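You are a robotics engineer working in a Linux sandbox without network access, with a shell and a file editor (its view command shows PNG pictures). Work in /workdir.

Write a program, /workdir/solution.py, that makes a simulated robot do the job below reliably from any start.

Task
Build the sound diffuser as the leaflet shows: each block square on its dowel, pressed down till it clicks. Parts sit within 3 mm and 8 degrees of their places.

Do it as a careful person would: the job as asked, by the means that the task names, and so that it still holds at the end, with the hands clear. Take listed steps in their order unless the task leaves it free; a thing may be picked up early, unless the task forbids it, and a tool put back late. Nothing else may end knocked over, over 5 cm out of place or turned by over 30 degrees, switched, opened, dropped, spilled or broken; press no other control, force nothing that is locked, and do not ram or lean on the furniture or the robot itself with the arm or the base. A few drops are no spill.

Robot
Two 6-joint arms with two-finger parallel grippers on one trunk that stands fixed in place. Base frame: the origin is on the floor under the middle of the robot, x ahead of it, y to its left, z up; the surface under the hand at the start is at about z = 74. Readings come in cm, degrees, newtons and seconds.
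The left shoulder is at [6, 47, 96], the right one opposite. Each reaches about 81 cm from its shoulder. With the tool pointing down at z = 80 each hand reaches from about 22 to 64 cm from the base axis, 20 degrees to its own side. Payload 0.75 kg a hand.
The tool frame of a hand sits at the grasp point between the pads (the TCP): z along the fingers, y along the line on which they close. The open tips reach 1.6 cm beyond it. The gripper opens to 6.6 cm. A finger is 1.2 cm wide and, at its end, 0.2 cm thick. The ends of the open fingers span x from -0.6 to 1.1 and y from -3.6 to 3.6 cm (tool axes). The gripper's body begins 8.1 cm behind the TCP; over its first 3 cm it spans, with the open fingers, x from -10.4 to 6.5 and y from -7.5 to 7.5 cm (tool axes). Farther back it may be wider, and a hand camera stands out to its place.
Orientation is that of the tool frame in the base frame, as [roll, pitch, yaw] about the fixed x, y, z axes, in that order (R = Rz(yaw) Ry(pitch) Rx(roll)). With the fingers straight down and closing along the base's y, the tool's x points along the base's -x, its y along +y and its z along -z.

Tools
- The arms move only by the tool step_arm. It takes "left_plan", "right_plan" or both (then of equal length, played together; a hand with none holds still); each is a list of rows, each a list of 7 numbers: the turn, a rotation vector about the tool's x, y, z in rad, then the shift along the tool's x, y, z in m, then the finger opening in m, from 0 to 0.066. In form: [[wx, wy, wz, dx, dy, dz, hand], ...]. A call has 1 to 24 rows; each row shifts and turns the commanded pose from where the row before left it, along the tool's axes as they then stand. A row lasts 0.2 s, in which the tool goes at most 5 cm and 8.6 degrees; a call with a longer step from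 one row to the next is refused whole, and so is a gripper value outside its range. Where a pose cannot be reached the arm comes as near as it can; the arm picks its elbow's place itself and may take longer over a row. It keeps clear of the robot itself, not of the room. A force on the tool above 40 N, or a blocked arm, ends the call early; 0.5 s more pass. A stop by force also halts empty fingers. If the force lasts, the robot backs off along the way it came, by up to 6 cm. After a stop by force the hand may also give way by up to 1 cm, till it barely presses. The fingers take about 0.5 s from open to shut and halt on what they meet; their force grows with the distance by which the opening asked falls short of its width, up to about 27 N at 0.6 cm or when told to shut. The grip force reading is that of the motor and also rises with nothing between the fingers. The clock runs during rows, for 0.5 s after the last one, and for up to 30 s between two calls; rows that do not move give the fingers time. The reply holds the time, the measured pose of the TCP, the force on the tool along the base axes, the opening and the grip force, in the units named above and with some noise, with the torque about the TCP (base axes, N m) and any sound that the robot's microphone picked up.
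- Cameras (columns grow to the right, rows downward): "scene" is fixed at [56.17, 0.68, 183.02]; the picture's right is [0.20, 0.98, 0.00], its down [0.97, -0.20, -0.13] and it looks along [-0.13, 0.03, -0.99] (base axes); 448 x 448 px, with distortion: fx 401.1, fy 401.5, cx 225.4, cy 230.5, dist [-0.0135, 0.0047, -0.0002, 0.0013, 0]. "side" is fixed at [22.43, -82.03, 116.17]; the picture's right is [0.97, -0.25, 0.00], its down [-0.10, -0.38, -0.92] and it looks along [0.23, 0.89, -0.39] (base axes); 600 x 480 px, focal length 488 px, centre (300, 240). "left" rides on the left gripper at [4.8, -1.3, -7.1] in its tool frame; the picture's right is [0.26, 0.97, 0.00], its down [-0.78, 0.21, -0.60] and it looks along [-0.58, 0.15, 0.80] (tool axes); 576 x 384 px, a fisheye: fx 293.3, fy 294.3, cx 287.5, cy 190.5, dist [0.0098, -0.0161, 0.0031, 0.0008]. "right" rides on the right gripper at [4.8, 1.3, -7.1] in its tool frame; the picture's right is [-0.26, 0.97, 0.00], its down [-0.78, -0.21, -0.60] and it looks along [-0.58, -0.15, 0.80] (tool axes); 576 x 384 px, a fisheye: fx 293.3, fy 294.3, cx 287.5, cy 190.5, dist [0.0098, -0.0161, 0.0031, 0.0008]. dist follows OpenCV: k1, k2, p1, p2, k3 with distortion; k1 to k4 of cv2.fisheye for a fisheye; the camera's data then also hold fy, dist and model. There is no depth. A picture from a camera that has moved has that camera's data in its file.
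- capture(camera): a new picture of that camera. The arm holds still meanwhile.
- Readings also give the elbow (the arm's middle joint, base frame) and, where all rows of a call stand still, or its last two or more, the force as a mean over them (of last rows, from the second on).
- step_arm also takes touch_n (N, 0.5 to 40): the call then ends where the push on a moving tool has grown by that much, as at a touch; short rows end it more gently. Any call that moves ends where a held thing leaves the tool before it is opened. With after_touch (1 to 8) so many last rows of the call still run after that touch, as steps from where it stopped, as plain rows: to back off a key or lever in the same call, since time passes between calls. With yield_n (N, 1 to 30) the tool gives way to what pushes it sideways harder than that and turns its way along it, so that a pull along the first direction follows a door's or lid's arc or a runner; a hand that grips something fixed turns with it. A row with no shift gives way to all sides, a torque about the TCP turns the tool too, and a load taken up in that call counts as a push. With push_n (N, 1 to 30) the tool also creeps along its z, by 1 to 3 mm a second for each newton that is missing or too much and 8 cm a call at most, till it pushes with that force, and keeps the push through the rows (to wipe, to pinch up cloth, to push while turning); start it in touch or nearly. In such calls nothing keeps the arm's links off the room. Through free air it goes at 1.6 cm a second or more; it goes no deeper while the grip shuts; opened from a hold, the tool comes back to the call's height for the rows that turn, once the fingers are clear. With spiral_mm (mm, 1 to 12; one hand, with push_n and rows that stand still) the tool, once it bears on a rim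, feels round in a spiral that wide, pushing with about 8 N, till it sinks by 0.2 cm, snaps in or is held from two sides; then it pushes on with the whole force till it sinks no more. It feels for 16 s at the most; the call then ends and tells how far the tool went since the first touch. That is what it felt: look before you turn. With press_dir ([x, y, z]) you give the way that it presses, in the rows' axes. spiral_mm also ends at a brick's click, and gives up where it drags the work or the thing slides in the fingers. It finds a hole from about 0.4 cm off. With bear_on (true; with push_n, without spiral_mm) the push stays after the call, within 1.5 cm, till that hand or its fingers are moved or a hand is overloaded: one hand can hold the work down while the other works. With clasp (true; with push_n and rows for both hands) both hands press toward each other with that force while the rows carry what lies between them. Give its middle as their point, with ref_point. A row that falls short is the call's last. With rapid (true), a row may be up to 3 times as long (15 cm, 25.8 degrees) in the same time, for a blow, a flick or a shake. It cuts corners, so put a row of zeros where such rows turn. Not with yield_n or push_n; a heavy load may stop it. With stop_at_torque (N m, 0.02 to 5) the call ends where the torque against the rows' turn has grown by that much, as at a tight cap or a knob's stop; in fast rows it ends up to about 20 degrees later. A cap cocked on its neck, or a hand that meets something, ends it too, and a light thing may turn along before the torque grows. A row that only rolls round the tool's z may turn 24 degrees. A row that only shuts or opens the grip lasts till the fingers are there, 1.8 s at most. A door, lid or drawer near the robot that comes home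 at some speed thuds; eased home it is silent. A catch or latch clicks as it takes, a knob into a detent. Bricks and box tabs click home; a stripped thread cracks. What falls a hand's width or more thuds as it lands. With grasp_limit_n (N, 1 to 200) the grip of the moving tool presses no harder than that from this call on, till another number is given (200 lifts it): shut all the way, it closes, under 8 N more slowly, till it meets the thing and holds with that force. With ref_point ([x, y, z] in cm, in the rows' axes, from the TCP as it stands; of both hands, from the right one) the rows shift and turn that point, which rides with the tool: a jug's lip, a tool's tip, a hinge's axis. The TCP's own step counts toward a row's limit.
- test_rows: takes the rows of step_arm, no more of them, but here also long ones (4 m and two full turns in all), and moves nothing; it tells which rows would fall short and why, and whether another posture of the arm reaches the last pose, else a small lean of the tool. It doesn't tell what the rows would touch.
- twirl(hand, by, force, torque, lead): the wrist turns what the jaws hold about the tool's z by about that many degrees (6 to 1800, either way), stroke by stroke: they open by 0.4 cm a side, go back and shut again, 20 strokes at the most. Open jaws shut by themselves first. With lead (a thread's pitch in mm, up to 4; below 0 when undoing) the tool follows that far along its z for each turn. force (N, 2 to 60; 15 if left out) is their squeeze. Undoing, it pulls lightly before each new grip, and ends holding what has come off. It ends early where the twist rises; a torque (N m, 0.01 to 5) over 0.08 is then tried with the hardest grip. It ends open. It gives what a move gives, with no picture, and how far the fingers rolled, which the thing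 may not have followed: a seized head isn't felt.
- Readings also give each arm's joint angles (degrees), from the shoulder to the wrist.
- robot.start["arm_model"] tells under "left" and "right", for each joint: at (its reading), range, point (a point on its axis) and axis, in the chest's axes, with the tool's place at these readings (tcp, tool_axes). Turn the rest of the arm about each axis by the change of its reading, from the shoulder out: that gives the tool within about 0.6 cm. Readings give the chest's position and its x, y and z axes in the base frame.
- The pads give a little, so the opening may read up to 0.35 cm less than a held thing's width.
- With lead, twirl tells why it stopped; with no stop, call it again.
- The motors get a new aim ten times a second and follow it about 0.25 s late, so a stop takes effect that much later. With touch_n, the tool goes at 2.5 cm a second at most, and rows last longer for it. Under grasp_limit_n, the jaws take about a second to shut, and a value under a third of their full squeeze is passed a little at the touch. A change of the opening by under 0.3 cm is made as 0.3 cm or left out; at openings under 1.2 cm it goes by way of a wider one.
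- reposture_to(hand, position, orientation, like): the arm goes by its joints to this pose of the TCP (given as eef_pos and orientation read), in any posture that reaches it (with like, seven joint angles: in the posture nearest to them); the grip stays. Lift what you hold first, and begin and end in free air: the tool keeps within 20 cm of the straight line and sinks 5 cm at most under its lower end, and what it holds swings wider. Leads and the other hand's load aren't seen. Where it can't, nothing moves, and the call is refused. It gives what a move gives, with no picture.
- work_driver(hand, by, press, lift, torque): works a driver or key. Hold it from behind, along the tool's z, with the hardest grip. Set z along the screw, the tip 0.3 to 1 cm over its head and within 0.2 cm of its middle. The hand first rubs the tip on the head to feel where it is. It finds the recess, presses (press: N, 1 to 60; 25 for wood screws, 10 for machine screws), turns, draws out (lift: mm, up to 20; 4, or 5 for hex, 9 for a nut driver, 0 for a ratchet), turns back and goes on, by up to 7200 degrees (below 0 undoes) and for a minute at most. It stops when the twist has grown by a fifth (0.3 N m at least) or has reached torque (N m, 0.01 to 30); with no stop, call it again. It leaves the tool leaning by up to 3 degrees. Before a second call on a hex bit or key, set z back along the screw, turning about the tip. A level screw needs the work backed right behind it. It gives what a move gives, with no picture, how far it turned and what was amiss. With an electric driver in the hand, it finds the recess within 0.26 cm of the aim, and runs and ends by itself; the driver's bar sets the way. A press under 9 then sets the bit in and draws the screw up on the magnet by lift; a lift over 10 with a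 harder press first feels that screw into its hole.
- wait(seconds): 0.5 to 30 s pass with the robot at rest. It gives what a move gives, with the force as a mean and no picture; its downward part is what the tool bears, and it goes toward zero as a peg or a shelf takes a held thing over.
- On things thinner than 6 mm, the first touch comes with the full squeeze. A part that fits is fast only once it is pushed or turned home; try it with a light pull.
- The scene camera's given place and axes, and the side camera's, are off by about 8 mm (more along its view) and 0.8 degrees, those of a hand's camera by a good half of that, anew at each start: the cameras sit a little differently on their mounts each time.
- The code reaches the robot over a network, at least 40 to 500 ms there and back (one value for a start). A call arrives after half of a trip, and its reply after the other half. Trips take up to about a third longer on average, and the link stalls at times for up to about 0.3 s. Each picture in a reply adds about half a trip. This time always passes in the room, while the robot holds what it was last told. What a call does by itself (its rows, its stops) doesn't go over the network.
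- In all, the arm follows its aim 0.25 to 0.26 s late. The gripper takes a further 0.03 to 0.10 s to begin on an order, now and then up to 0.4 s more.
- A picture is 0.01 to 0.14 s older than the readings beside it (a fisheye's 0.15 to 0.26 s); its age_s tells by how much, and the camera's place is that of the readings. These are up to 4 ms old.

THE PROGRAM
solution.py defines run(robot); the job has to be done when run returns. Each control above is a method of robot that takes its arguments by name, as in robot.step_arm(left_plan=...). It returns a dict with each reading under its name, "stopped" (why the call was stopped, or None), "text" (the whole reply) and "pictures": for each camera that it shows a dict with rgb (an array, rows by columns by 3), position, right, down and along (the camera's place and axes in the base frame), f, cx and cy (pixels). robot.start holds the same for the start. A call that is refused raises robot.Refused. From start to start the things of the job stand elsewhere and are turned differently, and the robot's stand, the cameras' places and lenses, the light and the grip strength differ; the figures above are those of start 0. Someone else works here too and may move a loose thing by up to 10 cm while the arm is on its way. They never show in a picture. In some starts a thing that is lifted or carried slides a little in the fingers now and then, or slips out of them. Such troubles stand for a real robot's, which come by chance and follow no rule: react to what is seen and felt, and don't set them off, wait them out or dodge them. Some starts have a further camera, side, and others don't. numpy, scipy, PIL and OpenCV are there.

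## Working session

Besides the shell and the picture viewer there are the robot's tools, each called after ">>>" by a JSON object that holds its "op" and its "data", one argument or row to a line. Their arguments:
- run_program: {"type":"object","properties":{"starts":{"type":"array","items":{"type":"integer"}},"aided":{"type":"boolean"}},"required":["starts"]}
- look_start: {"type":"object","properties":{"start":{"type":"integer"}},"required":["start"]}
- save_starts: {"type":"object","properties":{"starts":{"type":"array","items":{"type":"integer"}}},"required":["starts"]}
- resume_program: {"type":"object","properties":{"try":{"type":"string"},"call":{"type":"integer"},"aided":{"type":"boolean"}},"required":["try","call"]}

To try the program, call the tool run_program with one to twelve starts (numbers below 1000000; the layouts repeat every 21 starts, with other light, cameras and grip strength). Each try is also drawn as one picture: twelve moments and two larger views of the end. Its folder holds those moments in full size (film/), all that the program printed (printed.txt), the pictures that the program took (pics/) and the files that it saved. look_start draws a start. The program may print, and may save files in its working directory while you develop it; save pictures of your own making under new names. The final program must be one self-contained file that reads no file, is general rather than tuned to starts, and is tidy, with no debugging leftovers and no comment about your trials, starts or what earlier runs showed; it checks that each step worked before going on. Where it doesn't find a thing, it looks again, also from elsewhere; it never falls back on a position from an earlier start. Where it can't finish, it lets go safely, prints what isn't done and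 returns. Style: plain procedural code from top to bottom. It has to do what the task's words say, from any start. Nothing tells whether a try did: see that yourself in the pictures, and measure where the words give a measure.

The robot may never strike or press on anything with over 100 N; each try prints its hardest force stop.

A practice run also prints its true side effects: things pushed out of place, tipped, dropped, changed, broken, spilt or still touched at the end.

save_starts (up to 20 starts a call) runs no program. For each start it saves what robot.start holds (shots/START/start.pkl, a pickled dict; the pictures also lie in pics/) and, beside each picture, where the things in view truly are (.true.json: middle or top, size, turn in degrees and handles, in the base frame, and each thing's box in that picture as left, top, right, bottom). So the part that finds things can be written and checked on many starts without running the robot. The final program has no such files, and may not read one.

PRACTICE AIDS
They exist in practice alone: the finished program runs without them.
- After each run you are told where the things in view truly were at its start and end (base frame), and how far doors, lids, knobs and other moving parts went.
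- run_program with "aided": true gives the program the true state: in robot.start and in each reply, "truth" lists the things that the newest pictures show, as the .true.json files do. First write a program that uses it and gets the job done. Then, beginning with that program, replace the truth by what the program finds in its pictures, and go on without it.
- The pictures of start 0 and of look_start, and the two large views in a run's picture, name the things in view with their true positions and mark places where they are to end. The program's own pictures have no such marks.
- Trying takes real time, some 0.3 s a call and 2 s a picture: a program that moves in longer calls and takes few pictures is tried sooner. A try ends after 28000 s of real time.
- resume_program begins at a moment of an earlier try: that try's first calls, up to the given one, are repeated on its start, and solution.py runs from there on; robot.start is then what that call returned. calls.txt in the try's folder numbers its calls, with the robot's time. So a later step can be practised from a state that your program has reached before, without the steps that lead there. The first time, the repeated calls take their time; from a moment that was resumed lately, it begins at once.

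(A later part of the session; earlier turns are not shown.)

```bash
cd /workdir; cat src/g_map.py src/h_plan.py
```

```text
# ---------------------------------------------------------------- the map: a Kalman filter over cameras, arms and things

GRID_STEP = 0.25
GRID = np.stack(np.meshgrid(np.arange(10, 92, GRID_STEP), np.arange(-76, 76, GRID_STEP), indexing="ij"), -1)


def make_world(robot):
    """A thing's state is "lost", "loose", "held" or "seated"; a lost one keeps the place where it was last."""
    arms = [take_arm(robot, hand) for hand in HANDS]
    things = [make_board(None)] + [make_block(PLAN[r][c], None) for r, c in CELLS]
    scene = {"name": "scene", "T": camera_pose(robot.start["pictures"]["scene"])}
    parts = [spread(0.9, 0.9)] + [np.diag(FLAWS ** 2)] * 2 + [np.zeros((6, 6))] * len(things)
    parts[0][:3, :3] += 6 * np.outer(scene["T"][:3, 2], scene["T"][:3, 2])
    first = 0
    for owner, part in zip([scene] + arms + things, parts):
        owner["slot"] = slice(first, first + len(part))
        first += len(part)
    for number, thing in enumerate(things):
        thing.update(number=number, state="lost", hole=0.0, cell=None, bare=np.zeros(4), sought=False, askew=False,
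                     home=False, pressed=0)
    return {"robot": robot, "arms": arms, "scene": scene, "board": things[0], "things": things, "leaflet": None,
            "busy": None, "cov": block_diag(*parts), "ground": np.zeros(GRID.shape[:2]), "rng": np.random.default_rng(0)}


def known(world):
    return [thing for thing in world["things"] if thing["state"] in ("loose", "seated")]


def on_board(world):
    return [world["board"]] + [thing for thing in world["things"] if thing["cell"]]


def put(world, thing, T, cov):
    """Enter a thing at a new place, about which nothing else tells."""
    thing["T"], thing["state"] = T, "seated" if thing["cell"] else "loose"
    world["cov"][thing["slot"]] = world["cov"][:, thing["slot"]] = 0
    world["cov"][thing["slot"], thing["slot"]] = cov


def stir(world, group, cov):
    """Allow for these things having moved as one."""
    lever = np.zeros((len(world["cov"]), 6))
    for thing in group:
        lever[thing["slot"]] = carried(group[0], thing)
    world["cov"] += lever @ cov @ lever.T


def put_on_board(world, block, cell, T):
    board, cov = world["board"], world["cov"]
    block["cell"] = cell
    put(world, block, T, 0)
    cov[block["slot"]] = carried(board, block) @ cov[board["slot"]]
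    cov[:, block["slot"]] = cov[:, board["slot"]] @ carried(board, block).T
    cov[block["slot"], block["slot"]] += on_level(0.05, 2)


def age_arm(world, arm):
    """Forget the part of the arm's error that held only near its earlier posture."""
    keep, rest = np.exp(-arm["way"] / (25 * RAD) - 0.03), slice(arm["slot"].stop - 6, arm["slot"].stop)
    world["cov"][rest] *= keep
    world["cov"][:, rest] *= keep
    world["cov"][rest, rest] += (1 - keep ** 2) * np.diag(FLAWS[30:] ** 2)
    world["cov"][arm["slot"], arm["slot"]] += np.diag(FLAWS ** 2) * 1e-4 * min(arm["way"], 1)
    arm["flaws"], arm["way"] = np.r_[arm["flaws"][:30], keep * arm["flaws"][30:]], 0.0


def arm_hulls(arm, q):
    """Groups of points whose hulls cover the arm."""
    elbow, wrist, T = links(arm, q + joint_error(arm, q, arm["flaws"]))
    return [np.r_[a + 4.5 * CORNERS, b + 4.5 * CORNERS] for a, b in ((arm["shoulder"], elbow), (elbow, wrist))] \
        + [apply(T, hand_points(WIDE_OPEN))]


def open_view(world, source, pic):
    """The view of a picture as the map expects it, and how its rig's pose depends on the filter's state."""
    if source["name"] == "scene":
        source["grey"] = table_tone(pic, source["T"])
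        view = make_view(pic, source["T"], np.eye(4), source["grey"])
        for arm in world["arms"]:
            for hull in arm_hulls(arm, arm["q"]):
                hide(view, hull, 7)
        return view, np.eye(6)
    note_pose(source, camera_pose(pic) @ inv(source["nominal_mount"]))
    age_arm(world, source)
    rig = true_pose(source)
    source["grey"] = table_tone(pic, rig @ source["mount"])
    slope = [gap(rig, true_pose(source, None, source["flaws"] + d)) / 1e-5 for d in 1e-5 * np.eye(len(FLAWS))]
    return make_view(pic, rig, source["mount"], source["grey"], source["width"]), np.array(slope).T


def scenery(world):
    return [world["leaflet"]] if world["leaflet"] else []


def match(world, source, view, slope, start):
    """Fit the known things and the rig to a view without changing the map."""
    things = known(world)
    A = np.zeros((6 + 6 * len(things), len(world["cov"])))
    A[:6, source["slot"]] = slope
    for k, thing in enumerate(things):
        A[6 + 6 * k:12 + 6 * k, thing["slot"]] = np.eye(6)
    prior = A @ world["cov"] @ A.T + block_diag(spread(0.01, 0.03), *[spread(0.015, 0.1)] * len(things))
    view, model = dict(view), [dict(thing) for thing in things] + scenery(world)
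    if not things:
        return {"view": view, "model": model, "wrong": [], "right": [], "vague": []}
    if start is None and np.trace(prior[:3, :3]) + 600 * np.trace(prior[3:6, 3:6]) > 0.4 and source["name"] != "scene":
        start = rough_rig(view, model, 1.5 * prior[:6, :6])
    reaches = (4, 3, 2, 2) if source["name"] == "scene" else (12, 8, 5, 3, 2, 2)
    pull, told, edges = fit(view, model, list(range(len(things))), prior, reaches, start)
    own, other = colour_tally(view, model, index_map(view, model)).T
    wrong = (other > 0.25 * own + 15) | (edges[:, 1] < 0.4 * edges[:, 0] - 3)
    right = ~wrong & (own > 12) & (edges[:, 1] > 0.5 * edges[:, 0] + 1)
    view['tally'] = (things, edges, own, other)  #dbg
    vague = ~wrong & (edges[:, 1] < 0.75 * edges[:, 0] - 2)
    result = {"view": view, "model": model, "A": A, "prior": prior, "pull": pull, "told": told}
    for name, verdict in (("wrong", wrong), ("right", right), ("vague", vague)):
        result[name] = [thing["number"] for thing, holds in zip(things, verdict) if holds]
    return result


def commit(world, result):
    gain, told = world["cov"] @ result["A"].T, result["told"]
    change = gain @ result["pull"]
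    cov = world["cov"] - gain @ np.linalg.solve(np.eye(len(told)) + told @ result["prior"], told) @ gain.T
    world["cov"] = (cov + cov.T) / 2
    for arm in world["arms"]:
        arm["flaws"] = arm["flaws"] + change[arm["slot"]]
    for thing in [world["scene"]] + world["things"]:
        if thing["T"] is not None:
            thing["T"] = nudged(thing["T"], change[thing["slot"]])


def find_lost(world, view, model):
    """Enter those lost things that the view shows; tells whether there were any."""
    model, board, any_found = list(model), world["board"], False
    if board["state"] == "lost":
        group = on_board(world)
        T = find_board(view, model, group)
        if T is not None:
            offsets = [np.eye(4)] + [inv(board["T"]) @ block["T"] for block in group[1:]]
            board["bare"] = board["bare"] * (len(group) > 1)
            for thing, offset in zip(group, offsets):
                put(world, thing, T @ offset, on_level(0.05, 2))
            stir(world, group, on_level(2.5, 6))
            model, any_found = model + [dict(thing) for thing in group], True
    for kind in LENGTH:
        while True:
            lost = [t for t in world["things"] if t["kind"] == kind and t["state"] == "lost" and not t["cell"]]
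            T = find_block(view, model, kind) if lost else None
            if T is None:
                break
            block = min(lost, key=lambda t: 30 if t["T"] is None else np.linalg.norm(t["T"][:3, 3] - T[:3, 3]))
            block["hole"], any_found = 0.0, True
            put(world, block, T, on_level(2.5, 10))
            model.append(dict(block))
    return any_found


def read_details(world, source, result):
    """Gather what a fitted view tells about holes, the board's bare cell and free ground."""
    view, model, board = result["view"], result["model"], world["board"]
    for thing, fitted in zip(known(world), model):
        if thing["number"] not in result["right"] or thing["cell"]:
            continue
        if thing is board:
            board["bare"] = board["bare"] + dowel_evidence(view, model, fitted) * (len(on_board(world)) == 1)
            turns = int(board["bare"].argmax())
            board["T"], board["bare"] = board["T"] @ frame(rz(turns * np.pi / 2)), np.roll(board["bare"], -turns)
        elif source["name"] != "scene":
            thing["hole"] = min(thing["hole"] + hole_evidence(view, model, fitted), 2.5)
            if thing["hole"] < 0:
                thing["T"], thing["hole"] = thing["T"] @ frame(ry(np.pi)), -thing["hole"]
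    uv = pixels(view, np.dstack([GRID, np.full(GRID.shape[:2], TABLE)])[::2, ::2])
    plain = (view["kinds"][..., 0] > 0.5) & (abs(view["light"] + 0.15) < 0.5)
    hidden = cv2.dilate(np.uint8(index_map(view, model) >= 0), np.ones((5, 5)))
    near = np.linalg.norm(GRID[::2, ::2] - eye_of(view)[:2], axis=-1) < 1.6 * (eye_of(view)[2] - TABLE)
    seen = in_sight(view, uv) & near & (sample(hidden, uv / view["step"]) == 0)
    vote = (seen * (2 * sample(np.float32(plain), uv) - 1.1)).repeat(2, 0).repeat(2, 1)
    world["ground"] = np.clip(world["ground"] + vote, -3, 3)
    for thing in known(world):
        cv2.fillConvexPoly(world["ground"], footprint(thing, 2.5), 3)


def footprint(body, margin):
    """The grid cells round a body as seen from above."""
    P = corners(dict(body, half=body["half"] + margin))
    return cv2.convexHull(np.int32(((P[:, :2] - GRID[0, 0]) / GRID_STEP).round()[:, ::-1]))


def held_by_colour(world, view, block, hold):
    """The held block's pose, slid and turned between the pads, at which it covers most of its colour."""
    sums, pivot = row_sums(view, 2 * own_colour(view, block["kind"]) - 1), view["rig"] @ frame(None, PAD)
    offset, tries = frame(None, -PAD) @ hold, world["rng"].normal(size=(800, 3)) * [0.8, 0.8, 0.3]
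    return best_cover([(view, sums, offset, block["half"])], tries, np.array([0.3, 0.3, 0.1]),
                      lambda t: pivot @ frames(ry(t[:, 2]), t[:, [0, 2, 1]] * [1, 0, 1]))[0] @ offset


def fit_held(world, arm, view):
    """Find how the held block sits in the fingers, and mask it; tells whether it is there."""
    block, rig = arm["held"], view["rig"]
    hold = block["hold"]
    if block["askew"]:
        hide(view, outline(dict(block, T=rig @ hold, half=block["half"] + 0.7)), 4)
        view['held'] = (0, 0, 0, None)  #dbg
        return False
    across = hold[:3, np.abs(hold[1, :3]).argmax()]
    hold = frame(rot(np.cross(across * np.sign(across[1]), EY)) @ hold[:3, :3], hold[:3, 3] * [1, 0, 1])
    axes = block_diag(rig[:3, :3], rig[:3, :3])
    prior = block_diag(np.zeros((6, 6)), axes @ spread([0.25, 0.04, 0.25], [0.6, 3, 0.6]) @ axes.T)
    best, others = (0.5, None), [dict(thing) for thing in known(world)]
    for slide in (0.0, 0.7, 1.4, None):
        start = rig @ hold if slide is not None else held_by_colour(world, view, block, hold)
        model = others + [dict(block, T=shifted(start, -(slide or 0) * rig[:3, :3] @ (rig[2, :3] * [1, 0, 1])))]
        sought, found = fit(view, model, [len(others)], prior, (14, 10, 7, 4, 3, 2, 2))[2][-1]
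        own, other = colour_tally(view, model[-1:], index_map(view, model[-1:]))[0]
        say('        held', slide, sought, found, own, other)  #dbg
        support = found / (sought + 10) * (other < 0.1 * own)
        if support > best[0]:
            best = (support + 0.05, inv(rig) @ model[-1]["T"])
            view['held'] = ((sought, found), own, other, view.get('edges'))  #dbg
        if support > 0.72:
            break
    view.setdefault('held', ((sought, found), own, other, view.get('edges')))  #dbg
    if best[1] is not None:
        block["hold"] = best[1]
    hide(view, outline(dict(block, T=rig @ block["hold"])), 4)
    return best[1] is not None


def digest(world, source, pic):
    """Correct the map by a picture; things that are not where it has them are sought anew."""
    snapshot(world, source, pic)  #dbg
    view, slope = open_view(world, source, pic)
    if world["leaflet"] is None:
        world["leaflet"] = find_leaflet([view])
    if source.get("held"):
        source["held"]["seen"] = fit_held(world, source, view)
    for thing in known(world):
        stir(world, on_board(world) if thing is world["board"] else [thing], on_level(0.015, 0.08))
    result = match(world, source, view, slope, None)
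    group = {thing["number"] for thing in on_board(world)}
    if len(set(result["wrong"]) - group) > max(2, len(result["right"])) and source["name"] != "scene":
        say('      RIG DOUBT', len(result['wrong']), len(result['right']))  #dbg
        world["cov"][source["slot"], source["slot"]] += 0.3 * np.diag(FLAWS ** 2)
        result = match(world, source, view, slope, None)
    gone, vague = set(result["wrong"]) - group, set(result["vague"]) - group
    if len(group & set(result["wrong"])) > len(group & set(result["right"])):
        gone |= group
    if result['wrong']: say('      WRONG', [(t['kind'], t['cell'], t['T'][:3, 3], e, o, x) for t, e, o, x in zip(*result['view']['tally']) if t['number'] in result['wrong']])  #dbg
    for number in gone:
        world["things"][number]["state"] = "lost"
    for number in vague:
        stir(world, [world["things"][number]], on_level(0.4, 8))
    if gone or vague:
        result = match(world, source, view, slope, None)
    if find_lost(world, result["view"], result["model"]):
        result = match(world, source, view, slope, result["view"]["rig"])
    if "pull" in result:
        commit(world, result)
    read_details(world, source, result)
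    report(world, source, result)  #dbg
    return result


def look(world, source):
    reply = world["robot"].capture(camera=source["name"])
    DBG['truth'] = reply.get('truth')  #dbg
    return digest(world, source, reply["pictures"][source["name"]])


# ---------------------------------------------------------------- planning: obstacles, ways, grips

OPEN, SHUT = 5.6, 2.6
CLUTTER_HEIGHT, PLATFORM = 6.5, (19.0, 83.5)
LEANS = [s * a for a in (0, 12, 24, 35, 45, 55, 65, 77, 90, 115, 130, 145, 180) for s in (1, -1)][1:-1]
QUARTERS = frames(rz(np.arange(4) * np.pi / 2), np.zeros(3))


def heights(world, margin, without=None):
    """The top of the obstacles over each grid cell; they are grown by the margin, loose ones by more."""
    X, Y = np.moveaxis((GRID - world["leaflet"]["foot"][:2, 3]) @ world["leaflet"]["foot"][:2, :2], -1, 0)
    beside = abs(Y) - LEAFLET_HALF[1]
    clutter = np.uint8((world["ground"] <= 0) & (GRID[..., 0] > 30) & ((X < -3) | (beside > 3)))
    clutter = cv2.morphologyEx(clutter, cv2.MORPH_OPEN, np.ones((5, 5)))
    clutter = cv2.dilate(clutter, np.ones((2 * int(margin / GRID_STEP) + 3,) * 2))
    H = np.where(GRID[..., 0] < PLATFORM[0] + margin, PLATFORM[1], TABLE + CLUTTER_HEIGHT * clutter)
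    sheet = np.clip((X + margin + 0.8) / np.tan(LEAFLET_LEAN), 0, 2 * LEAFLET_HALF[2] * np.cos(LEAFLET_LEAN) + 1)
    H = np.maximum(H, TABLE + sheet * (beside < margin + 0.8))
    H[GRID[..., 0] > world["leaflet"]["foot"][0, 3] + 18 - margin] = 200
    boxes = [(t, margin + (0 if t["cell"] or t is world["board"] else 0.35)) for t in world["things"]
             if t["T"] is not None and t["state"] != "held" and t is not without]
    if world["board"]["T"] is not None:
        half = np.array([DOWEL_RADIUS, DOWEL_RADIUS, DOWEL_HEIGHT])
        boxes += [({"T": world["board"]["T"] @ frame(None, dowel_foot(c)), "half": half}, margin + 0.1) for c in CELLS]
    for box, grown in boxes:
        H = np.maximum(H, cv2.fillConvexPoly(np.zeros(H.shape), footprint(box, grown), corners(box)[:, 2].max()))
    return H.astype(np.float32)


def clearances(maps, T, points):
    """For each map of heights and tool pose, how far the lowest of the tool's points is above it."""
    T, points = T.astype(np.float32), points.astype(np.float32)
    P = T[..., :3, :3] @ points.T + T[..., :3, 3:]
    i, j = (np.clip(((P[..., k, :] - np.float32(GRID[0, 0, k])) / GRID_STEP + 0.5).astype(np.int32), 0, GRID.shape[k] - 1)
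            for k in (0, 1))
    height = P[..., 2, :] - np.float32(0.6) * (points[:, 2] < -6)
    return [(height - H[i, j]).min(-1) for H in maps]


def carried_points(arm):
    points = hand_points(max(arm["opening"], arm["width"]))
    return np.r_[points, outline(dict(arm["held"], T=arm["held"]["hold"]))] if arm["held"] else points


def raised(T, height):
    return frames(T[..., :3, :3], T[..., :3, 3] + np.asarray(height)[..., None] * EZ)


def other_arm(world, arm):
    return world["arms"][1 - HANDS.index(arm["name"])]


def travel(world, arm, T, rest=1):
    """Take the tool to the true pose T by the shortest way that stays well above everything."""
    rng, here, goal = world["rng"], true_pose(arm), joints_for(arm, T)
    maps, points = [heights(world, 0.1), heights(world, 2.2)], carried_points(arm)
    base, tool = mounts(arm, arm["flaws"])
    error = joint_error(arm, (arm["q"] + goal) / 2, arm["flaws"])
    other = links(other_arm(world, arm), other_arm(world, arm)["q"])
    other = np.array([other[1], other[2][:3, 3] - 8 * other[2][:3, 2]])
    share = np.linspace(0, 1, 10)[1:, None]
    tries = np.c_[rng.uniform(0, 14, (60, 2)), rng.normal(size=(60, 6)) * 0.06 - np.outer(rng.uniform(0, 0.25, 60), np.eye(6)[1])]
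    tries[0] = 0
    for k in range(8):
        first, last = joints_for(arm, raised(here, tries[:, 0]), arm["q"]), joints_for(arm, raised(T, tries[:, 1]), goal)
        ways = np.stack(np.broadcast_arrays(arm["q"], first, (first + last) / 2 + tries[:, 2:], last, goal), 1)
        q = (ways[:, :-1, None] * (1 - share) + ways[:, 1:, None] * share).reshape(len(ways), -1, 6)
        drift = np.linspace(1, 0, q.shape[1])[:, None] * (joint_error(arm, arm["q"], arm["flaws"]) - error) \
            + np.linspace(0, 1, q.shape[1])[:, None] * (joint_error(arm, goal, arm["flaws"]) - error)
        poses = base @ forward(arm, q + error + drift) @ tool
        tight, wide = clearances(maps, poses, points)
        steps = np.linalg.norm(np.diff(poses[..., :3, 3], axis=1), axis=-1) + 8 * np.abs(np.diff(q, axis=1)).max(-1)
        body = poses[..., :3, 3] - 10 * poses[..., :3, 2]
        apart = np.linalg.norm(body[..., None, :] - other, axis=-1).min(-1)
        fault = np.maximum(-tight, 0).max(1) + np.maximum(min(0, room(arm, ways[0, ::4]).min()) - room(arm, q) - 1, 0).max(1) \
            + np.maximum(min(22, apart[0, 0] - 1) - apart, 0).max(1)
        risk = (np.clip(2 - wide[:, 1:], 0, 4) * steps).sum(1)
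        order = np.argsort(steps.sum(1) + 2 * risk + 300 * np.minimum(fault, 0.2) + 20 * fault)
        if k >= 2 and fault[order[0]] == 0:
            break
        tries = np.r_[tries[order[:4]], np.repeat(tries[order[:4]], 12, 0)
                      + rng.normal(size=(48, 8)) * np.r_[2.5, 2.5, np.full(6, 0.05 if fault[order[0]] == 0 else 0.15)]]
        tries[:, :2] = tries[:, :2].clip(0, 22)
    say('      travel', arm['name'], T[:3, 3], 'k', k, 'len %.0f risk %.1f fault %.2f' % (steps[order[0]].sum(), risk[order[0]], fault[order[0]]), 'goal', goal / RAD)  #dbg
    if fault[order[0]] > 0.25:
        raise Setback("no free way for the %s arm" % arm["name"])
    follow(arm, paced(arm, ways[order[0]], 3.0), rest)


def pose_costs(world, arm, T, maps, lift, leeway=0.0, opening=OPEN):
    """How awkward each tool pose is; infinite if it or the way up from it is blocked or out of reach."""
    cost, tilt = np.full(T.shape[:-2], np.inf), np.arccos(np.clip(-T[..., 2, 2], -1, 1)) / RAD
    wrist = T[..., :3, 3] - arm["hand"] * T[..., :3, 2] - arm["shoulder"]
    near = (tilt < 66 + 8 * leeway) & (np.linalg.norm(wrist, axis=-1) < arm["upper"] + arm["fore"] + 2) \
        & (np.hypot(wrist[..., 0], wrist[..., 1]) > 24)
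    U = T[near]
    q = joints_for(arm, np.stack([U, raised(U, np.full(len(U), lift))]), np.array([0.6, 0.6, 1.3, 0, 1, 0]))
    spare = np.where(abs(q[0] - q[1]).max(-1) < 35 * RAD, room(arm, q).min(0), -99) + 3 * leeway
    tight, roomy = clearances(maps, U[spare > 0], hand_points(opening))
    value = np.where(spare > 0, 0.6 * (tilt[near] / 45) ** 3 + 1.5 * np.clip(1 - spare / 10, 0, 1) ** 2, np.inf)
    value[spare > 0] += np.where(tight > 0.3 - 0.25 * leeway, 1.5 * (roomy < 0.2), np.inf)
    cost[near] = value
    return cost


def grips_for(kind):
    """Tool frames in a block's frame, each in four quarter turns, and how much each grip is disliked."""
    places = sorted({max(LENGTH[kind] / 2 - depth, 0) for depth in (1.05, 2.2, 9)})
    pairs = [(a, p) for a in LEANS for p in places if abs(a) <= 90 or p == 0]
    lean, place = np.array(pairs + [(a, 1.3 - LENGTH[kind] / 2) for a in LEANS if abs(a) >= 90 and LENGTH[kind] > SIDE]).T
    grips = pointing(place[:, None, None] * EZ, np.arange(4) * np.pi / 2, lean[:, None] * RAD) @ frame(None, -PAD)
    return grips, 0.012 * abs(place) * LENGTH[kind]


def askew_grips(block):
    """Tool frames whose fingers meet a block askew, which will do to haul it nearer, and their dislike."""
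    R, half, poses, dislike = block["T"][:3, :3], block["half"], [], []
    up = abs(R[2]).argmax()
    place, flip, lean, cant, skew = (a.ravel() for a in np.meshgrid(
        [-1, 0, 1], [0, np.pi], np.arange(-54, 55, 13.5) * RAD, np.arange(-27, 28, 9) * RAD, np.arange(-22, 23, 11) * RAD))
    for across in np.nonzero((np.arange(3) != up) & (half < SIDE / 2 + 0.1))[0]:
        along, z = 3 - up - across, R[:, up] * np.sign(R[2, up])
        spot = np.c_[place * (half[along] - 1.5), 0 * place, max(half[up] - 2, 0) + 0.8 * abs(cant)]
        turn = rz(skew + np.pi / 2) @ ry(cant) @ rz(-np.pi / 2)
        face = frame(np.c_[R[:, along], np.cross(z, R[:, along]), z], block["T"][:3, 3])
        poses.append(face @ frames(turn, spot) @ pointing(np.zeros(3), flip, lean) @ frame(None, -PAD - 0.4 * EZ))
        dislike.append(np.where(np.hypot(cant, skew) < 30 * RAD, 25 * (cant ** 2 + skew ** 2) + 0.3 * abs(place), np.inf))
    return np.concatenate(poses), np.concatenate(dislike)


def free_spots(world, H, radius):
    room_round = cv2.distanceTransform(np.uint8((H < TABLE + 0.1) & (world["ground"] > 0)), cv2.DIST_L2, 5) * GRID_STEP
    usable = (room_round > radius + 1.2) & (abs(GRID[..., 0] - 46) < 15) & (abs(GRID[..., 1]) < 42)
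    spots, worth = GRID[::4, ::4][usable[::4, ::4]], np.minimum(room_round[::4, ::4][usable[::4, ::4]] - radius, 5)
    chosen = []
    for k in np.argsort(-worth + 0.05 * abs(spots[:, 1]) + world["rng"].uniform(0, 1.5, len(spots))):
        if len(chosen) < 22 and all(np.hypot(*(spots[k] - spot)) > 6.5 for spot in chosen):
            chosen.append(spots[k])
    return chosen


def neighbours(world, cell):
    """The seated blocks round a cell: the step to each (along the board's x and y) and its length."""
    return [((cell[0] - t["cell"][0], cell[1] - t["cell"][1]), LENGTH[t["kind"]]) for t in on_board(world)[1:]
            if max(abs(cell[0] - t["cell"][0]), abs(cell[1] - t["cell"][1])) == 1]


def entry_height(world, cell):
    return max([DOWEL_HEIGHT] + [length for _, length in neighbours(world, cell)]) + 1.2


def station_costs(world, arm, cell, stations, grips, maps, leeway, opening=OPEN):
    """Costs of the grips (in four quarter turns) at the cell's seat, which is the first station, and at the others."""
    T = stations[:, None, None] @ grips
    seat = pose_costs(world, arm, T[:1], maps, entry_height(world, cell) + 0.5, leeway)
    camera_up = np.clip(T[:1, ..., 2, 0], 0, 1)
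    return np.r_[2 * seat + 1.5 * camera_up, pose_costs(world, arm, T[1:], maps, 4.5, leeway, opening)]


def make_plan(world, cell, leeway=0.0):
    """Stations for the cell's block (its seat and places on the table for gripping it anew), and the cost of
    the rest of the job from each station and from each grip of each arm."""
    kind = PLAN[cell[0]][cell[1]]
    maps, (grips, dislike) = [heights(world, 0.15), heights(world, 1.0)], grips_for(kind)
    stations = [seat_pose(world["board"], cell)]
    for posture, yaws, radius in (("stands", 3, SIDE / np.sqrt(2)), ("lies", 12, np.hypot(SIDE, LENGTH[kind]) / 2)):
        stations += [frame(rz(np.pi / 6 * k + start), np.r_[spot, 0]) @ resting(kind, posture)
                     for spot in free_spots(world, maps[0], radius) for start in [world["rng"].uniform(0, 1)] for k in range(yaws)]
    stations = np.array(stations)
    cost = np.stack([station_costs(world, arm, cell, stations, grips, maps, leeway).min(-1) for arm in world["arms"]], 1)
    value = np.r_[0, np.full(len(stations) - 1, np.inf)]
    for _ in range(4):
        onward = (cost + value[:, None, None]).min(0) + dislike
        value[1:] = 4 + (cost[1:] + onward).min((1, 2))
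    return {"stations": stations, "value": value, "onward": onward, "grips": grips, "maps": maps}


def choose_grip(world, plan, block, leeway):
    """The cheapest way to take a block: its cost, the arm and the grip."""
    maps = [heights(world, 0.15, block), heights(world, 1.0, block)]
    cost = np.array([pose_costs(world, arm, block["T"] @ plan["grips"], maps, 4.5, leeway, OPEN - 0.7 * leeway)
                     for arm in world["arms"]]) + plan["onward"][..., None]
    hand, grip, turn = np.unravel_index(cost.argmin(), cost.shape)
    return cost.min(), world["arms"][hand], plan["grips"][grip, turn]


def choose_askew_grip(world, block):
    maps, (poses, dislike) = [heights(world, 0.15, block), heights(world, 1.0, block)], askew_grips(block)
    cost = np.array([pose_costs(world, arm, poses, maps, 4.5, 0.7, WIDE_OPEN) + dislike for arm in world["arms"]])
    hand, k = np.unravel_index(cost.argmin(), cost.shape)
    return cost.min(), world["arms"][hand], inv(block["T"]) @ poses[k]


def choose_station(world, arm, cell, may_seat=True):
    """Where the held block goes next: its pose there, and whether that is its seat."""
    block = arm["held"]
    for leeway in (0.0, 1.0):
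        plan = make_plan(world, cell, leeway)
        grips, opening = (QUARTERS @ inv(block["hold"]))[None], WIDE_OPEN if block["askew"] else OPEN
        cost = station_costs(world, arm, cell, plan["stations"], grips, plan["maps"], leeway + 0.6, opening)[:, 0]
        cost += np.minimum(plan["value"], 50)[:, None]
        if block["askew"]:
            cost[(plan["stations"][:, None] @ QUARTERS)[..., 2, :3] @ block["T"][2, :3] < 0.7] = np.inf
        if block["askew"] or not may_seat:
            cost[0] = np.inf
        station, turn = np.unravel_index(cost.argmin(), cost.shape)
        say('    station', station, plan['stations'][station][:3, 3], 'cost %.1f' % cost.min(), 'seat', cost[0])  #dbg
        if cost.min() < 50 or leeway and np.isfinite(cost.min()):
            return plan["stations"][station] @ QUARTERS[turn], station == 0
    raise Setback("no place for the held block")


def choose_viewpoint(world, points, normals):
    """The arm and tool pose from which the camera sees most of these points, each from the side of its normal."""
    rng, best = world["rng"], (0.0, None, None)
    maps, bodies = [heights(world, 2.2)], known(world) + scenery(world)
    for arm in world["arms"]:
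        aim = rng.integers(len(points), size=1500)
        p = points[aim] + rng.normal(size=(1500, 3)) * [9, 9, 0] + 7 * normals[aim] * [1, 1, 0]
        p[:, 2] = rng.uniform(TABLE + 8, TABLE + 22, 1500)
        outward = np.arctan2(*(p - arm["shoulder"]).T[1::-1])
        T = pointing(p, outward + rng.normal(size=1500) * 0.8, rng.uniform(0, 0.9, 1500), rng.uniform(-np.pi, np.pi, 1500))
        T = T[(room(arm, joints_for(arm, T, arm["q"])) > 6) & (clearances(maps, T, hand_points(WIDE_OPEN))[0] > 2.5)
              & (p[:, 0] > 24)]
        cams = T @ arm["mount"]
        way = cams[:, None, :3, 3] - points
        pic = world["robot"].start["pictures"][arm["name"]]
        mask = cv2.dilate(finger_mask(pic, arm["mount"], max(arm["width"], OPEN)), np.ones((51, 51)))
        worth = in_sight({"mask": mask}, project(pic, -way @ cams[:, :3, :3]), 35) \
            * np.clip(30 * (way * normals).sum(-1) / (way ** 2).sum(-1) - 0.25, 0, 1)
        for k in np.argsort(-worth.sum(1))[:25]:
            eye = cams[k, :3, 3]
            free = cast(eye, unit(points - eye), bodies)[0] > np.linalg.norm(way[k], axis=1) - 0.3
            score = (worth[k] * free).sum() * (1 if arm is world.get("busy") else 0.8)
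            if score > best[0]:
                best = (score, arm, T[k])
    if best[1] is None:
        raise Setback("no place to look from")
    return best[1:]
```

```bash
cd /workdir; cat src/i_job.py
```

```text
# ---------------------------------------------------------------- looking round

def park_pose(world, arm):
    """A place beside the work at which the arm hides least of the table from the scene camera."""
    side, pic = np.sign(arm["shoulder"][1]), world["robot"].start["pictures"]["scene"]
    table = np.stack(np.meshgrid(np.arange(28, 70, 3), np.arange(-36, 48, 3), [TABLE]), -1).reshape(-1, 3)
    poses = [pointing([x, y * side, 105], heading * side * RAD) for x, y, heading in ((26, 50, 0), (19, 27, -57), (16, 68, 64))]
    hidden = []
    for T in poses:
        view = {"pic": pic, "rig": world["scene"]["T"], "mount": np.eye(4), "mask": np.zeros(pic["rgb"].shape[:2], np.uint8)}
        for hull in arm_hulls(arm, inverse(arm, T)):
            hide(view, hull, 3)
        hidden.append(1 - in_sight(view, pixels(view, table)).mean() + 0.03 * len(hidden))
    return poses[np.argmin(hidden)]


def park(world):
    if world["busy"]:
        travel(world, world["busy"], world["busy"]["park"], 0)
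        world["busy"] = None


def employ(world, arm):
    """Only one arm at a time is over the table."""
    if world["busy"] is not arm:
        park(world)
    world["busy"] = arm


def swing(arm, T):
    """A move high over the near part of the table, where nothing stands that tall."""
    follow(arm, paced(arm, [arm["q"], joints_for(arm, T)], 4.0), 1)


def first_survey(world):
    """Find the things, and each arm's and camera's errors, from the scene camera and a tour of each hand."""
    robot, views = world["robot"], []
    for arm in world["arms"]:
        arm["park"] = park_pose(world, arm)
        swing(arm, arm["park"])
    look(world, world["scene"])
    for arm in world["arms"]:
        side, shots = np.sign(arm["shoulder"][1]), []
        for x, y, heading in ((38, 38, -60), (44, 20, -70), (36, 6, -10), (35, 20, 35)):
            swing(arm, pointing([x, y * side, TABLE + 20], heading * side * RAD))
            shots.append((robot.capture(camera=arm["name"])["pictures"][arm["name"]], arm["q"], arm["sense"]))
        arm["mount"] = find_mount([shot[0] for shot in shots], arm["nominal_mount"], WIDE_OPEN)
        for pic, arm["q"], arm["sense"] in shots:
            arm["way"] = 1.0
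            views.append(digest(world, arm, pic)["view"])
        swing(arm, arm["park"])
    world["leaflet"] = find_leaflet(views + [look(world, world["scene"])["view"]])


def look_at(world, points, normals):
    arm, T = choose_viewpoint(world, np.array(points), np.array(normals))
    employ(world, arm)
    travel(world, arm, T)
    return look(world, arm)


def lost(world):
    return [thing for thing in world["things"] if thing["state"] == "lost"]


def seek(world):
    """Look for the lost things: with the scene camera, then with the hands, first where they were last."""
    say('  SEEK', [t['kind'] for t in lost(world)])  #dbg
    park(world)
    look(world, world["scene"])
    table = np.stack(np.meshgrid(np.arange(28, 76, 4), np.arange(-44, 58, 4), [TABLE + 2]), -1).reshape(-1, 3)
    for k in range(8):
        if not lost(world) or not len(table):
            break
        last = [thing["T"][:3, 3] for thing in lost(world) if thing["T"] is not None]
        points = table[np.linalg.norm(table - last[k % len(last)], axis=1) < 13] if last and k < 3 else []
        points = points if len(points) else table
        view = look_at(world, points, np.tile(EZ, (len(points), 1)))["view"]
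        table = table[~in_sight(view, pixels(view, table), 30) | (np.linalg.norm(table - eye_of(view), axis=1) > 38)]
    for thing in lost(world):
        thing["sought"] = True


def make_sure_of_board(world):
    """The bare cell tells which way round the board lies."""
    board = world["board"]
    for _ in range(4):
        if board["state"] == "lost":
            raise Setback("the board is not found")
        if len(on_board(world)) > 1 or board["bare"][0] - board["bare"][1:].max() > 3:
            return
        look_at(world, [apply(board["T"], dowel_foot((r, c)) + EZ) for r in (1, 2) for c in (1, 2)], [EZ] * 4)


def make_sure_of_holes(world, kind):
    """Look at the ends of the loose blocks of a kind till it is clear where their holes are."""
    for _ in range(5):
        unsure = [t for t in known(world) if t["kind"] == kind and not t["cell"] and t["hole"] < 0.9]
        if not unsure:
            return
        faces = [end_face(block, end) for block in unsure for end in (-1, 1)]
        faces = [face for face in faces if face[2, 2] > -0.5]
        say('  holes', [(t['T'][:3, 3], t['hole']) for t in unsure])  #dbg
        look_at(world, [face[:3, 3] for face in faces], [face[:3, 2] for face in faces])


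# ---------------------------------------------------------------- taking, turning and seating blocks

def drawn_back(T, block):
    """The tool pose T, drawn up between its open fingers till their tips clear the block."""
    way = unit(EZ - T[2, 1] * T[:3, 1])
    return shifted(T, way * (max((corners(block) @ way).max() - T[:3, 3] @ way + 1.7, 0) + 1.5))


def pick(world, arm, block, grip, opening, askew=False):
    employ(world, arm)
    arm["opening"], planned = opening, block["T"]
    travel(world, arm, drawn_back(block["T"] @ grip, block))
    for _ in range(3):
        stir(world, [block], on_level(0.25, 4))
        result = look(world, arm)
        moved = gap(planned, block["T"])
        if block["state"] != "loose" or np.linalg.norm(moved[:3]) > 2.5 or np.linalg.norm(moved[3:]) > 0.4:
            raise Setback("the %s block is not as it was" % block["kind"])
        miss = gap(true_pose(arm), drawn_back(block["T"] @ grip, block))
        say('    hover miss', deg(miss), 'moved', deg(moved), block['number'] in result['right'])  #dbg
        if np.linalg.norm(miss[:2]) < 0.5 and np.linalg.norm(miss[3:]) < 4 * RAD:
            break
        glide(arm, drawn_back(block["T"] @ grip, block), 1.0, 1)
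    glide(arm, block["T"] @ grip, 1.0)
    if gap(true_pose(arm), block["T"] @ grip)[2] < -0.7:
        raise Setback("the fingers met something")
    say('    grip miss', deg(gap(true_pose(arm), block['T'] @ grip)), arm['force'])  #dbg
    set_fingers(arm, SHUT)
    send(arm, [arm["aim"]])
    if not SIDE - 0.55 < arm["width"] < SIDE + (1.8 if askew else 0.35):
        raise Setback("the fingers did not close on the block")
    block.update(state="held", hold=inv(true_pose(arm)) @ block["T"], seen=True, askew=askew)
    arm["held"] = block
    glide(arm, raised(true_pose(arm), 3.0), 1.0, 1)
    look_with_block(world, arm)


def look_with_block(world, arm):
    before = arm["held"]["hold"]  #dbg
    result = look(world, arm)
    say('    hold change', deg(gap(before, arm['held']['hold'])), arm['held']['seen'], result['view']['held'][:3], 'width', arm['width'])  #dbg
    if arm["width"] < SIDE - 0.7:
        raise Setback("the block has slipped out")
    return result


def held_pose(arm):
    return true_pose(arm) @ arm["held"]["hold"]


def bring(arm, T, pace=0.7, rest=0, learn=True):
    glide(arm, T @ inv(arm["held"]["hold"]), pace, rest, learn)


def let_go(arm):
    block, arm["held"] = arm["held"], None
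    set_fingers(arm, WIDE_OPEN if block["askew"] else OPEN)
    glide(arm, drawn_back(true_pose(arm), block), 1.0, 1, False)


def set_down(world, arm, T):
    block = arm["held"]
    travel(world, arm, raised(T, 2.0) @ inv(block["hold"]))
    look_with_block(world, arm)
    if clearances([heights(world, 0.2)], T, outline(dict(block, T=np.eye(4))))[0] < -0.7:
        raise Setback("the place is not free any more")
    bring(arm, raised(T, 0.5))
    bring(arm, raised(T, -0.05), 0.4, 0, False)
    say('    set down miss', deg(gap(held_pose(arm), T)), arm['force'])  #dbg
    put(world, block, shifted(T, (held_pose(arm) - T)[:3, 3] * [1, 1, 0]), on_level(0.8, 15) if block["askew"] else on_level(0.3, 4))
    let_go(arm)
    look(world, arm)


def foot_miss(arm, seat):
    """From the seat to where the held block's lower end is."""
    foot = -EZ * arm["held"]["half"][2]
    return apply(held_pose(arm), foot) - apply(seat, foot)


def line_up(world, arm, cell, yaw, offset):
    """Hold the block at an offset from its seat, as exactly as the camera and the joints allow."""
    for looks in range(4):
        for _ in range(3):
            seat = seat_pose(world["board"], cell, yaw)
            miss = foot_miss(arm, seat) - offset
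            if np.linalg.norm(miss[:2]) < 0.07 and abs(miss[2]) < 0.25 and np.linalg.norm(gap(held_pose(arm), seat)[3:]) < 1.0 * RAD:
                break
            bring(arm, shifted(seat, offset), 0.7, 1)
        look_with_block(world, arm)
        if world["board"]["state"] == "lost" or np.linalg.norm(seat_pose(world["board"], cell)[:3, 3] - seat[:3, 3]) > 2:
            raise Setback("the board has moved")
        seen = foot_miss(arm, seat_pose(world["board"], cell, yaw)) - offset
        say('    line up', offset, 'read', miss * 10, 'seen', seen * 10, 'turn', deg(gap(held_pose(arm), seat))[3:], arm['force'])  #dbg
        if np.linalg.norm(seen[:2]) < 0.09 + 0.02 * looks and seen[2] > -0.35:
            return


def lower_onto_dowel(world, arm, cell, yaw):
    """Take the block down past each neighbour's top and onto the dowel; tells whether it went."""
    sides = [(step, length) for step, length in neighbours(world, cell) if 0 in step]
    for level in sorted({length for _, length in sides} | {DOWEL_HEIGHT}, reverse=True):
        away = -sum(np.r_[step, 0] for step, length in sides if length == level) * np.ones(3)
        for attempt in range(4):
            aside = world["board"]["T"][:3, :3] @ (0.08 * away + (attempt > 1) * world["rng"].normal(size=3) * [0.07, 0.07, 0])
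            line_up(world, arm, cell, yaw, aside + EZ * (level + 0.5))
            seat = seat_pose(world["board"], cell, yaw)
            bring(arm, shifted(seat, aside + EZ * (level - 0.7)), 0.4, 0, False)
            say('    level', level, 'foot', foot_miss(arm, seat) * 10, arm['force'])  #dbg
            if foot_miss(arm, seat)[2] < level - 0.35:
                break
            bring(arm, shifted(seat, aside + EZ * (level + 0.6)), 0.7, 1, False)
        else:
            return False
    return True


def press(arm, forces):
    """Press straight down, harder and harder, till there is a click."""
    for newtons in forces:
        if arm["clicks"]:
            break
        bear_down(arm, newtons)
        say('    press', newtons, 'z %.2f' % true_pose(arm)[2, 3], arm['force'], arm['clicks'])  #dbg
    ease_off(arm)


def seat_block(world, arm, cell, T):
    block, board = arm["held"], world["board"]
    yaw = np.round(rotvec(board["T"][:3, :3].T @ T[:3, :3])[2] / (np.pi / 2)) * np.pi / 2
    entry = entry_height(world, cell)
    travel(world, arm, raised(T, entry) @ inv(block["hold"]))
    look_with_block(world, arm)
    if board["state"] == "lost" or np.linalg.norm(seat_pose(board, cell)[:3, 3] - T[:3, 3]) > 2:
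        raise Setback("the board has moved")
    bring(arm, raised(seat_pose(board, cell, yaw), entry - 0.5), 0.7, 1)
    arm["clicks"] = 0
    if not lower_onto_dowel(world, arm, cell, yaw):
        raise Setback("the block does not go onto its dowel")
    bring(arm, raised(seat_pose(board, cell, yaw), -0.1), 0.4, 0, False)
    press(arm, (8, 14, 20))
    if not arm["clicks"]:
        send(arm, [arm["aim"]])
        look_with_block(world, arm)
        say('    no click', foot_miss(arm, seat_pose(board, cell, yaw)) * 10)  #dbg
        if foot_miss(arm, seat_pose(board, cell, yaw))[2] > 0.9:
            raise Setback("the block does not go onto its dowel")
    put_on_board(world, block, cell, seat_pose(board, cell, yaw))
    block["home"] = arm["clicks"] > 0
    let_go(arm)
    stir(world, on_board(world), on_level(0.1, 0.7))
    look(world, arm)


def press_home(world, block):
    """Press a block that is on its dowel down with the shut fingertips."""
    top = apply(block["T"], EZ * block["half"][2])
    heading, tilt, roll = np.meshgrid(np.arange(24) * np.pi / 12, np.arange(0, 56, 9) * RAD, [0, np.pi])
    T = pointing(top, heading.ravel(), tilt.ravel(), roll.ravel())
    tips = np.array([[FINGER[0][0, 0], 0, TIP[2]], [FINGER[0][1, 0], 0, TIP[2]]])
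    T[:, :3, 3] -= T[:, :3, :3] @ tips.mean(0) - np.outer(abs(T[:, 2, 0]) * (tips[0, 0] - tips[1, 0]) / 2, EZ)
    maps = [heights(world, 0.15, block), heights(world, 1.0, block)]
    cost = np.array([pose_costs(world, arm, T, maps, 2.0, 0.5, 0.0) + 0.2 * (arm is not world["busy"]) for arm in world["arms"]])
    if not np.isfinite(cost.min()):
        raise Setback("no way to press the block")
    hand, k = np.unravel_index(cost.argmin(), cost.shape)
    arm, touch = world["arms"][hand], inv(block["T"]) @ T[k]
    employ(world, arm)
    arm["opening"] = OPEN
    travel(world, arm, raised(T[k], 2.2))
    look(world, arm)
    if block["state"] != "seated":
        raise Setback("the board has moved")
    set_fingers(arm, 0.0)
    glide(arm, raised(block["T"] @ touch, 1.2), 0.7)
    glide(arm, raised(block["T"] @ touch, -0.1), 0.4, 0, False)
    arm["clicks"], block["pressed"] = 0, block["pressed"] + 1
    try:
        press(arm, (12, 20, 26, 31, 35))
    finally:
        block["home"] = arm["clicks"] > 0
    glide(arm, raised(true_pose(arm), 2.5), 1.0, 0, False)
    set_fingers(arm, OPEN)


# ---------------------------------------------------------------- the job

def next_cell(world):
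    """The leaflet's order, lowest blocks first; among equals the cell that is hardest to reach."""
    taken = [thing["cell"] for thing in world["things"]]
    return min((cell for cell in CELLS if cell not in taken), default=None, key=lambda cell: (
        LENGTH[PLAN[cell[0]][cell[1]]],
        -min(np.linalg.norm(seat_pose(world["board"], cell)[:3, 3] - arm["shoulder"]) for arm in world["arms"])))


def fetch(world, cell):
    """Take up the block that gets to this cell most easily."""
    kind = PLAN[cell[0]][cell[1]]
    make_sure_of_holes(world, kind)
    blocks = [t for t in known(world) if t["kind"] == kind and not t["cell"] and t["hole"] >= 0.5]
    for leeway in (0.0, 1.0) if blocks else ():
        plan = make_plan(world, cell, leeway)
        (cost, arm, grip), block = min(((choose_grip(world, plan, b, leeway), b) for b in blocks), key=lambda e: e[0][0])
        say('  FETCH', cell, kind, block['T'][:3, 3], block['T'][:3, 2], 'cost %.1f' % cost, arm['name'], 'grip', grip[:3, 3], grip[:3, 2], grip[:3, 0], 'clock', DBG.get('clock'))  #dbg
        if np.isfinite(cost):
            return pick(world, arm, block, grip, OPEN - 0.7 * leeway)
    for block in [t for t in known(world) if t["kind"] == kind and not t["cell"]]:
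        cost, arm, grip = choose_askew_grip(world, block)
        say('  HAUL', block['T'][:3, 3], block['T'][:3, 2], 'cost %.1f' % cost, arm['name'], 'grip', grip[:3, 3], grip[:3, 2], grip[:3, 1])  #dbg
        if np.isfinite(cost):
            return pick(world, arm, block, grip, WIDE_OPEN, True)
    for thing in lost(world):
        thing["sought"] = False
    raise Setback("no %s block can be taken" % kind)


def next_step(world):
    """Do the next piece of the job; tells whether any was left."""
    arm = world["busy"]
    if arm and arm["held"] and world["board"]["state"] != "lost":
        cell = next_cell(world)
        T, is_seat = choose_station(world, arm, cell)
        if is_seat:
            seat_block(world, arm, cell, T)
        else:
            set_down(world, arm, T)
        return True
    look(world, world["scene"])
    if any(not thing["sought"] for thing in lost(world)) or world["board"]["state"] == "lost":
        seek(world)
    make_sure_of_board(world)
    unclicked = [block for block in on_board(world)[1:] if not block["home"] and block["pressed"] < 2]
    if unclicked:
        press_home(world, unclicked[0])
    elif next_cell(world) is None:
        return False
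    elif not (arm and arm["held"]):
        fetch(world, next_cell(world))
    return True


def recover(world):
    """After a setback: note a lost block, free the fingers and draw the hand up."""
    arm = world["busy"]
    if arm is None:
        return
    if not arm["in_step"]:
        get_in_step(arm)
    if arm["held"] and arm["width"] < SIDE - 0.7:
        arm["held"].update(state="lost", T=frame(None, np.r_[true_pose(arm)[:2, 3], TABLE + 2]), hole=0.0, sought=False)
        arm["held"] = None
    if not arm["held"]:
        set_fingers(arm, OPEN)
    maps, here = [heights(world, 1.0)], true_pose(arm)
    lifts = np.arange(0.0, 13.0)
    poses = raised(here, lifts)
    usable = room(arm, joints_for(arm, poses, arm["q"])) > -3
    clear = clearances(maps, poses, carried_points(arm))[0] > 1.5
    lift = lifts[usable & clear][0] if (usable & clear).any() else lifts[usable].max(initial=0)
    if lift:
        glide(arm, raised(here, lift), 1.0, 0, False)


def put_away(world):
    arm = world["busy"]
    if arm and arm["held"]:
        set_down(world, arm, choose_station(world, arm, next_cell(world), False)[0])
    park(world)
    return True


def attempt(step, world):
    """A step's result; None after a setback, from which the arm then recovers."""
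    for action in (step, recover, recover):
        try:
            result = action(world)
            return result if action is step else None
        except (Setback, world["robot"].Refused) as trouble:
            say('SETBACK', trouble, DBG.get('clock'))  #dbg
            DBG['setbacks'] = DBG.get('setbacks', 0) + 1  #dbg
    return None


def blocks_home(world):
    return [thing["cell"] for thing in world["things"] if thing["home"]]


def run(robot):
    world = make_world(robot)
    DBG['world'] = world  #dbg
    first_survey(world)
    fruitless = 0
    while fruitless < 20:
        before = len(blocks_home(world))
        if attempt(next_step, world) is False:
            break
        fruitless = 0 if len(blocks_home(world)) > before else fruitless + 1
    for _ in range(3):
        if attempt(put_away, world):
            break
    look(world, world["scene"])  #dbg
    for cell in CELLS:
        if cell not in blocks_home(world):
            print("not done: the %s block in row %d, column %d" % (PLAN[cell[0]][cell[1]], cell[0] + 1, cell[1] + 1))
    print("home", len(blocks_home(world)), "setbacks", DBG.get('setbacks'), "clock", DBG["clock"], "looks", DBG.get("n"))  #dbg
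```

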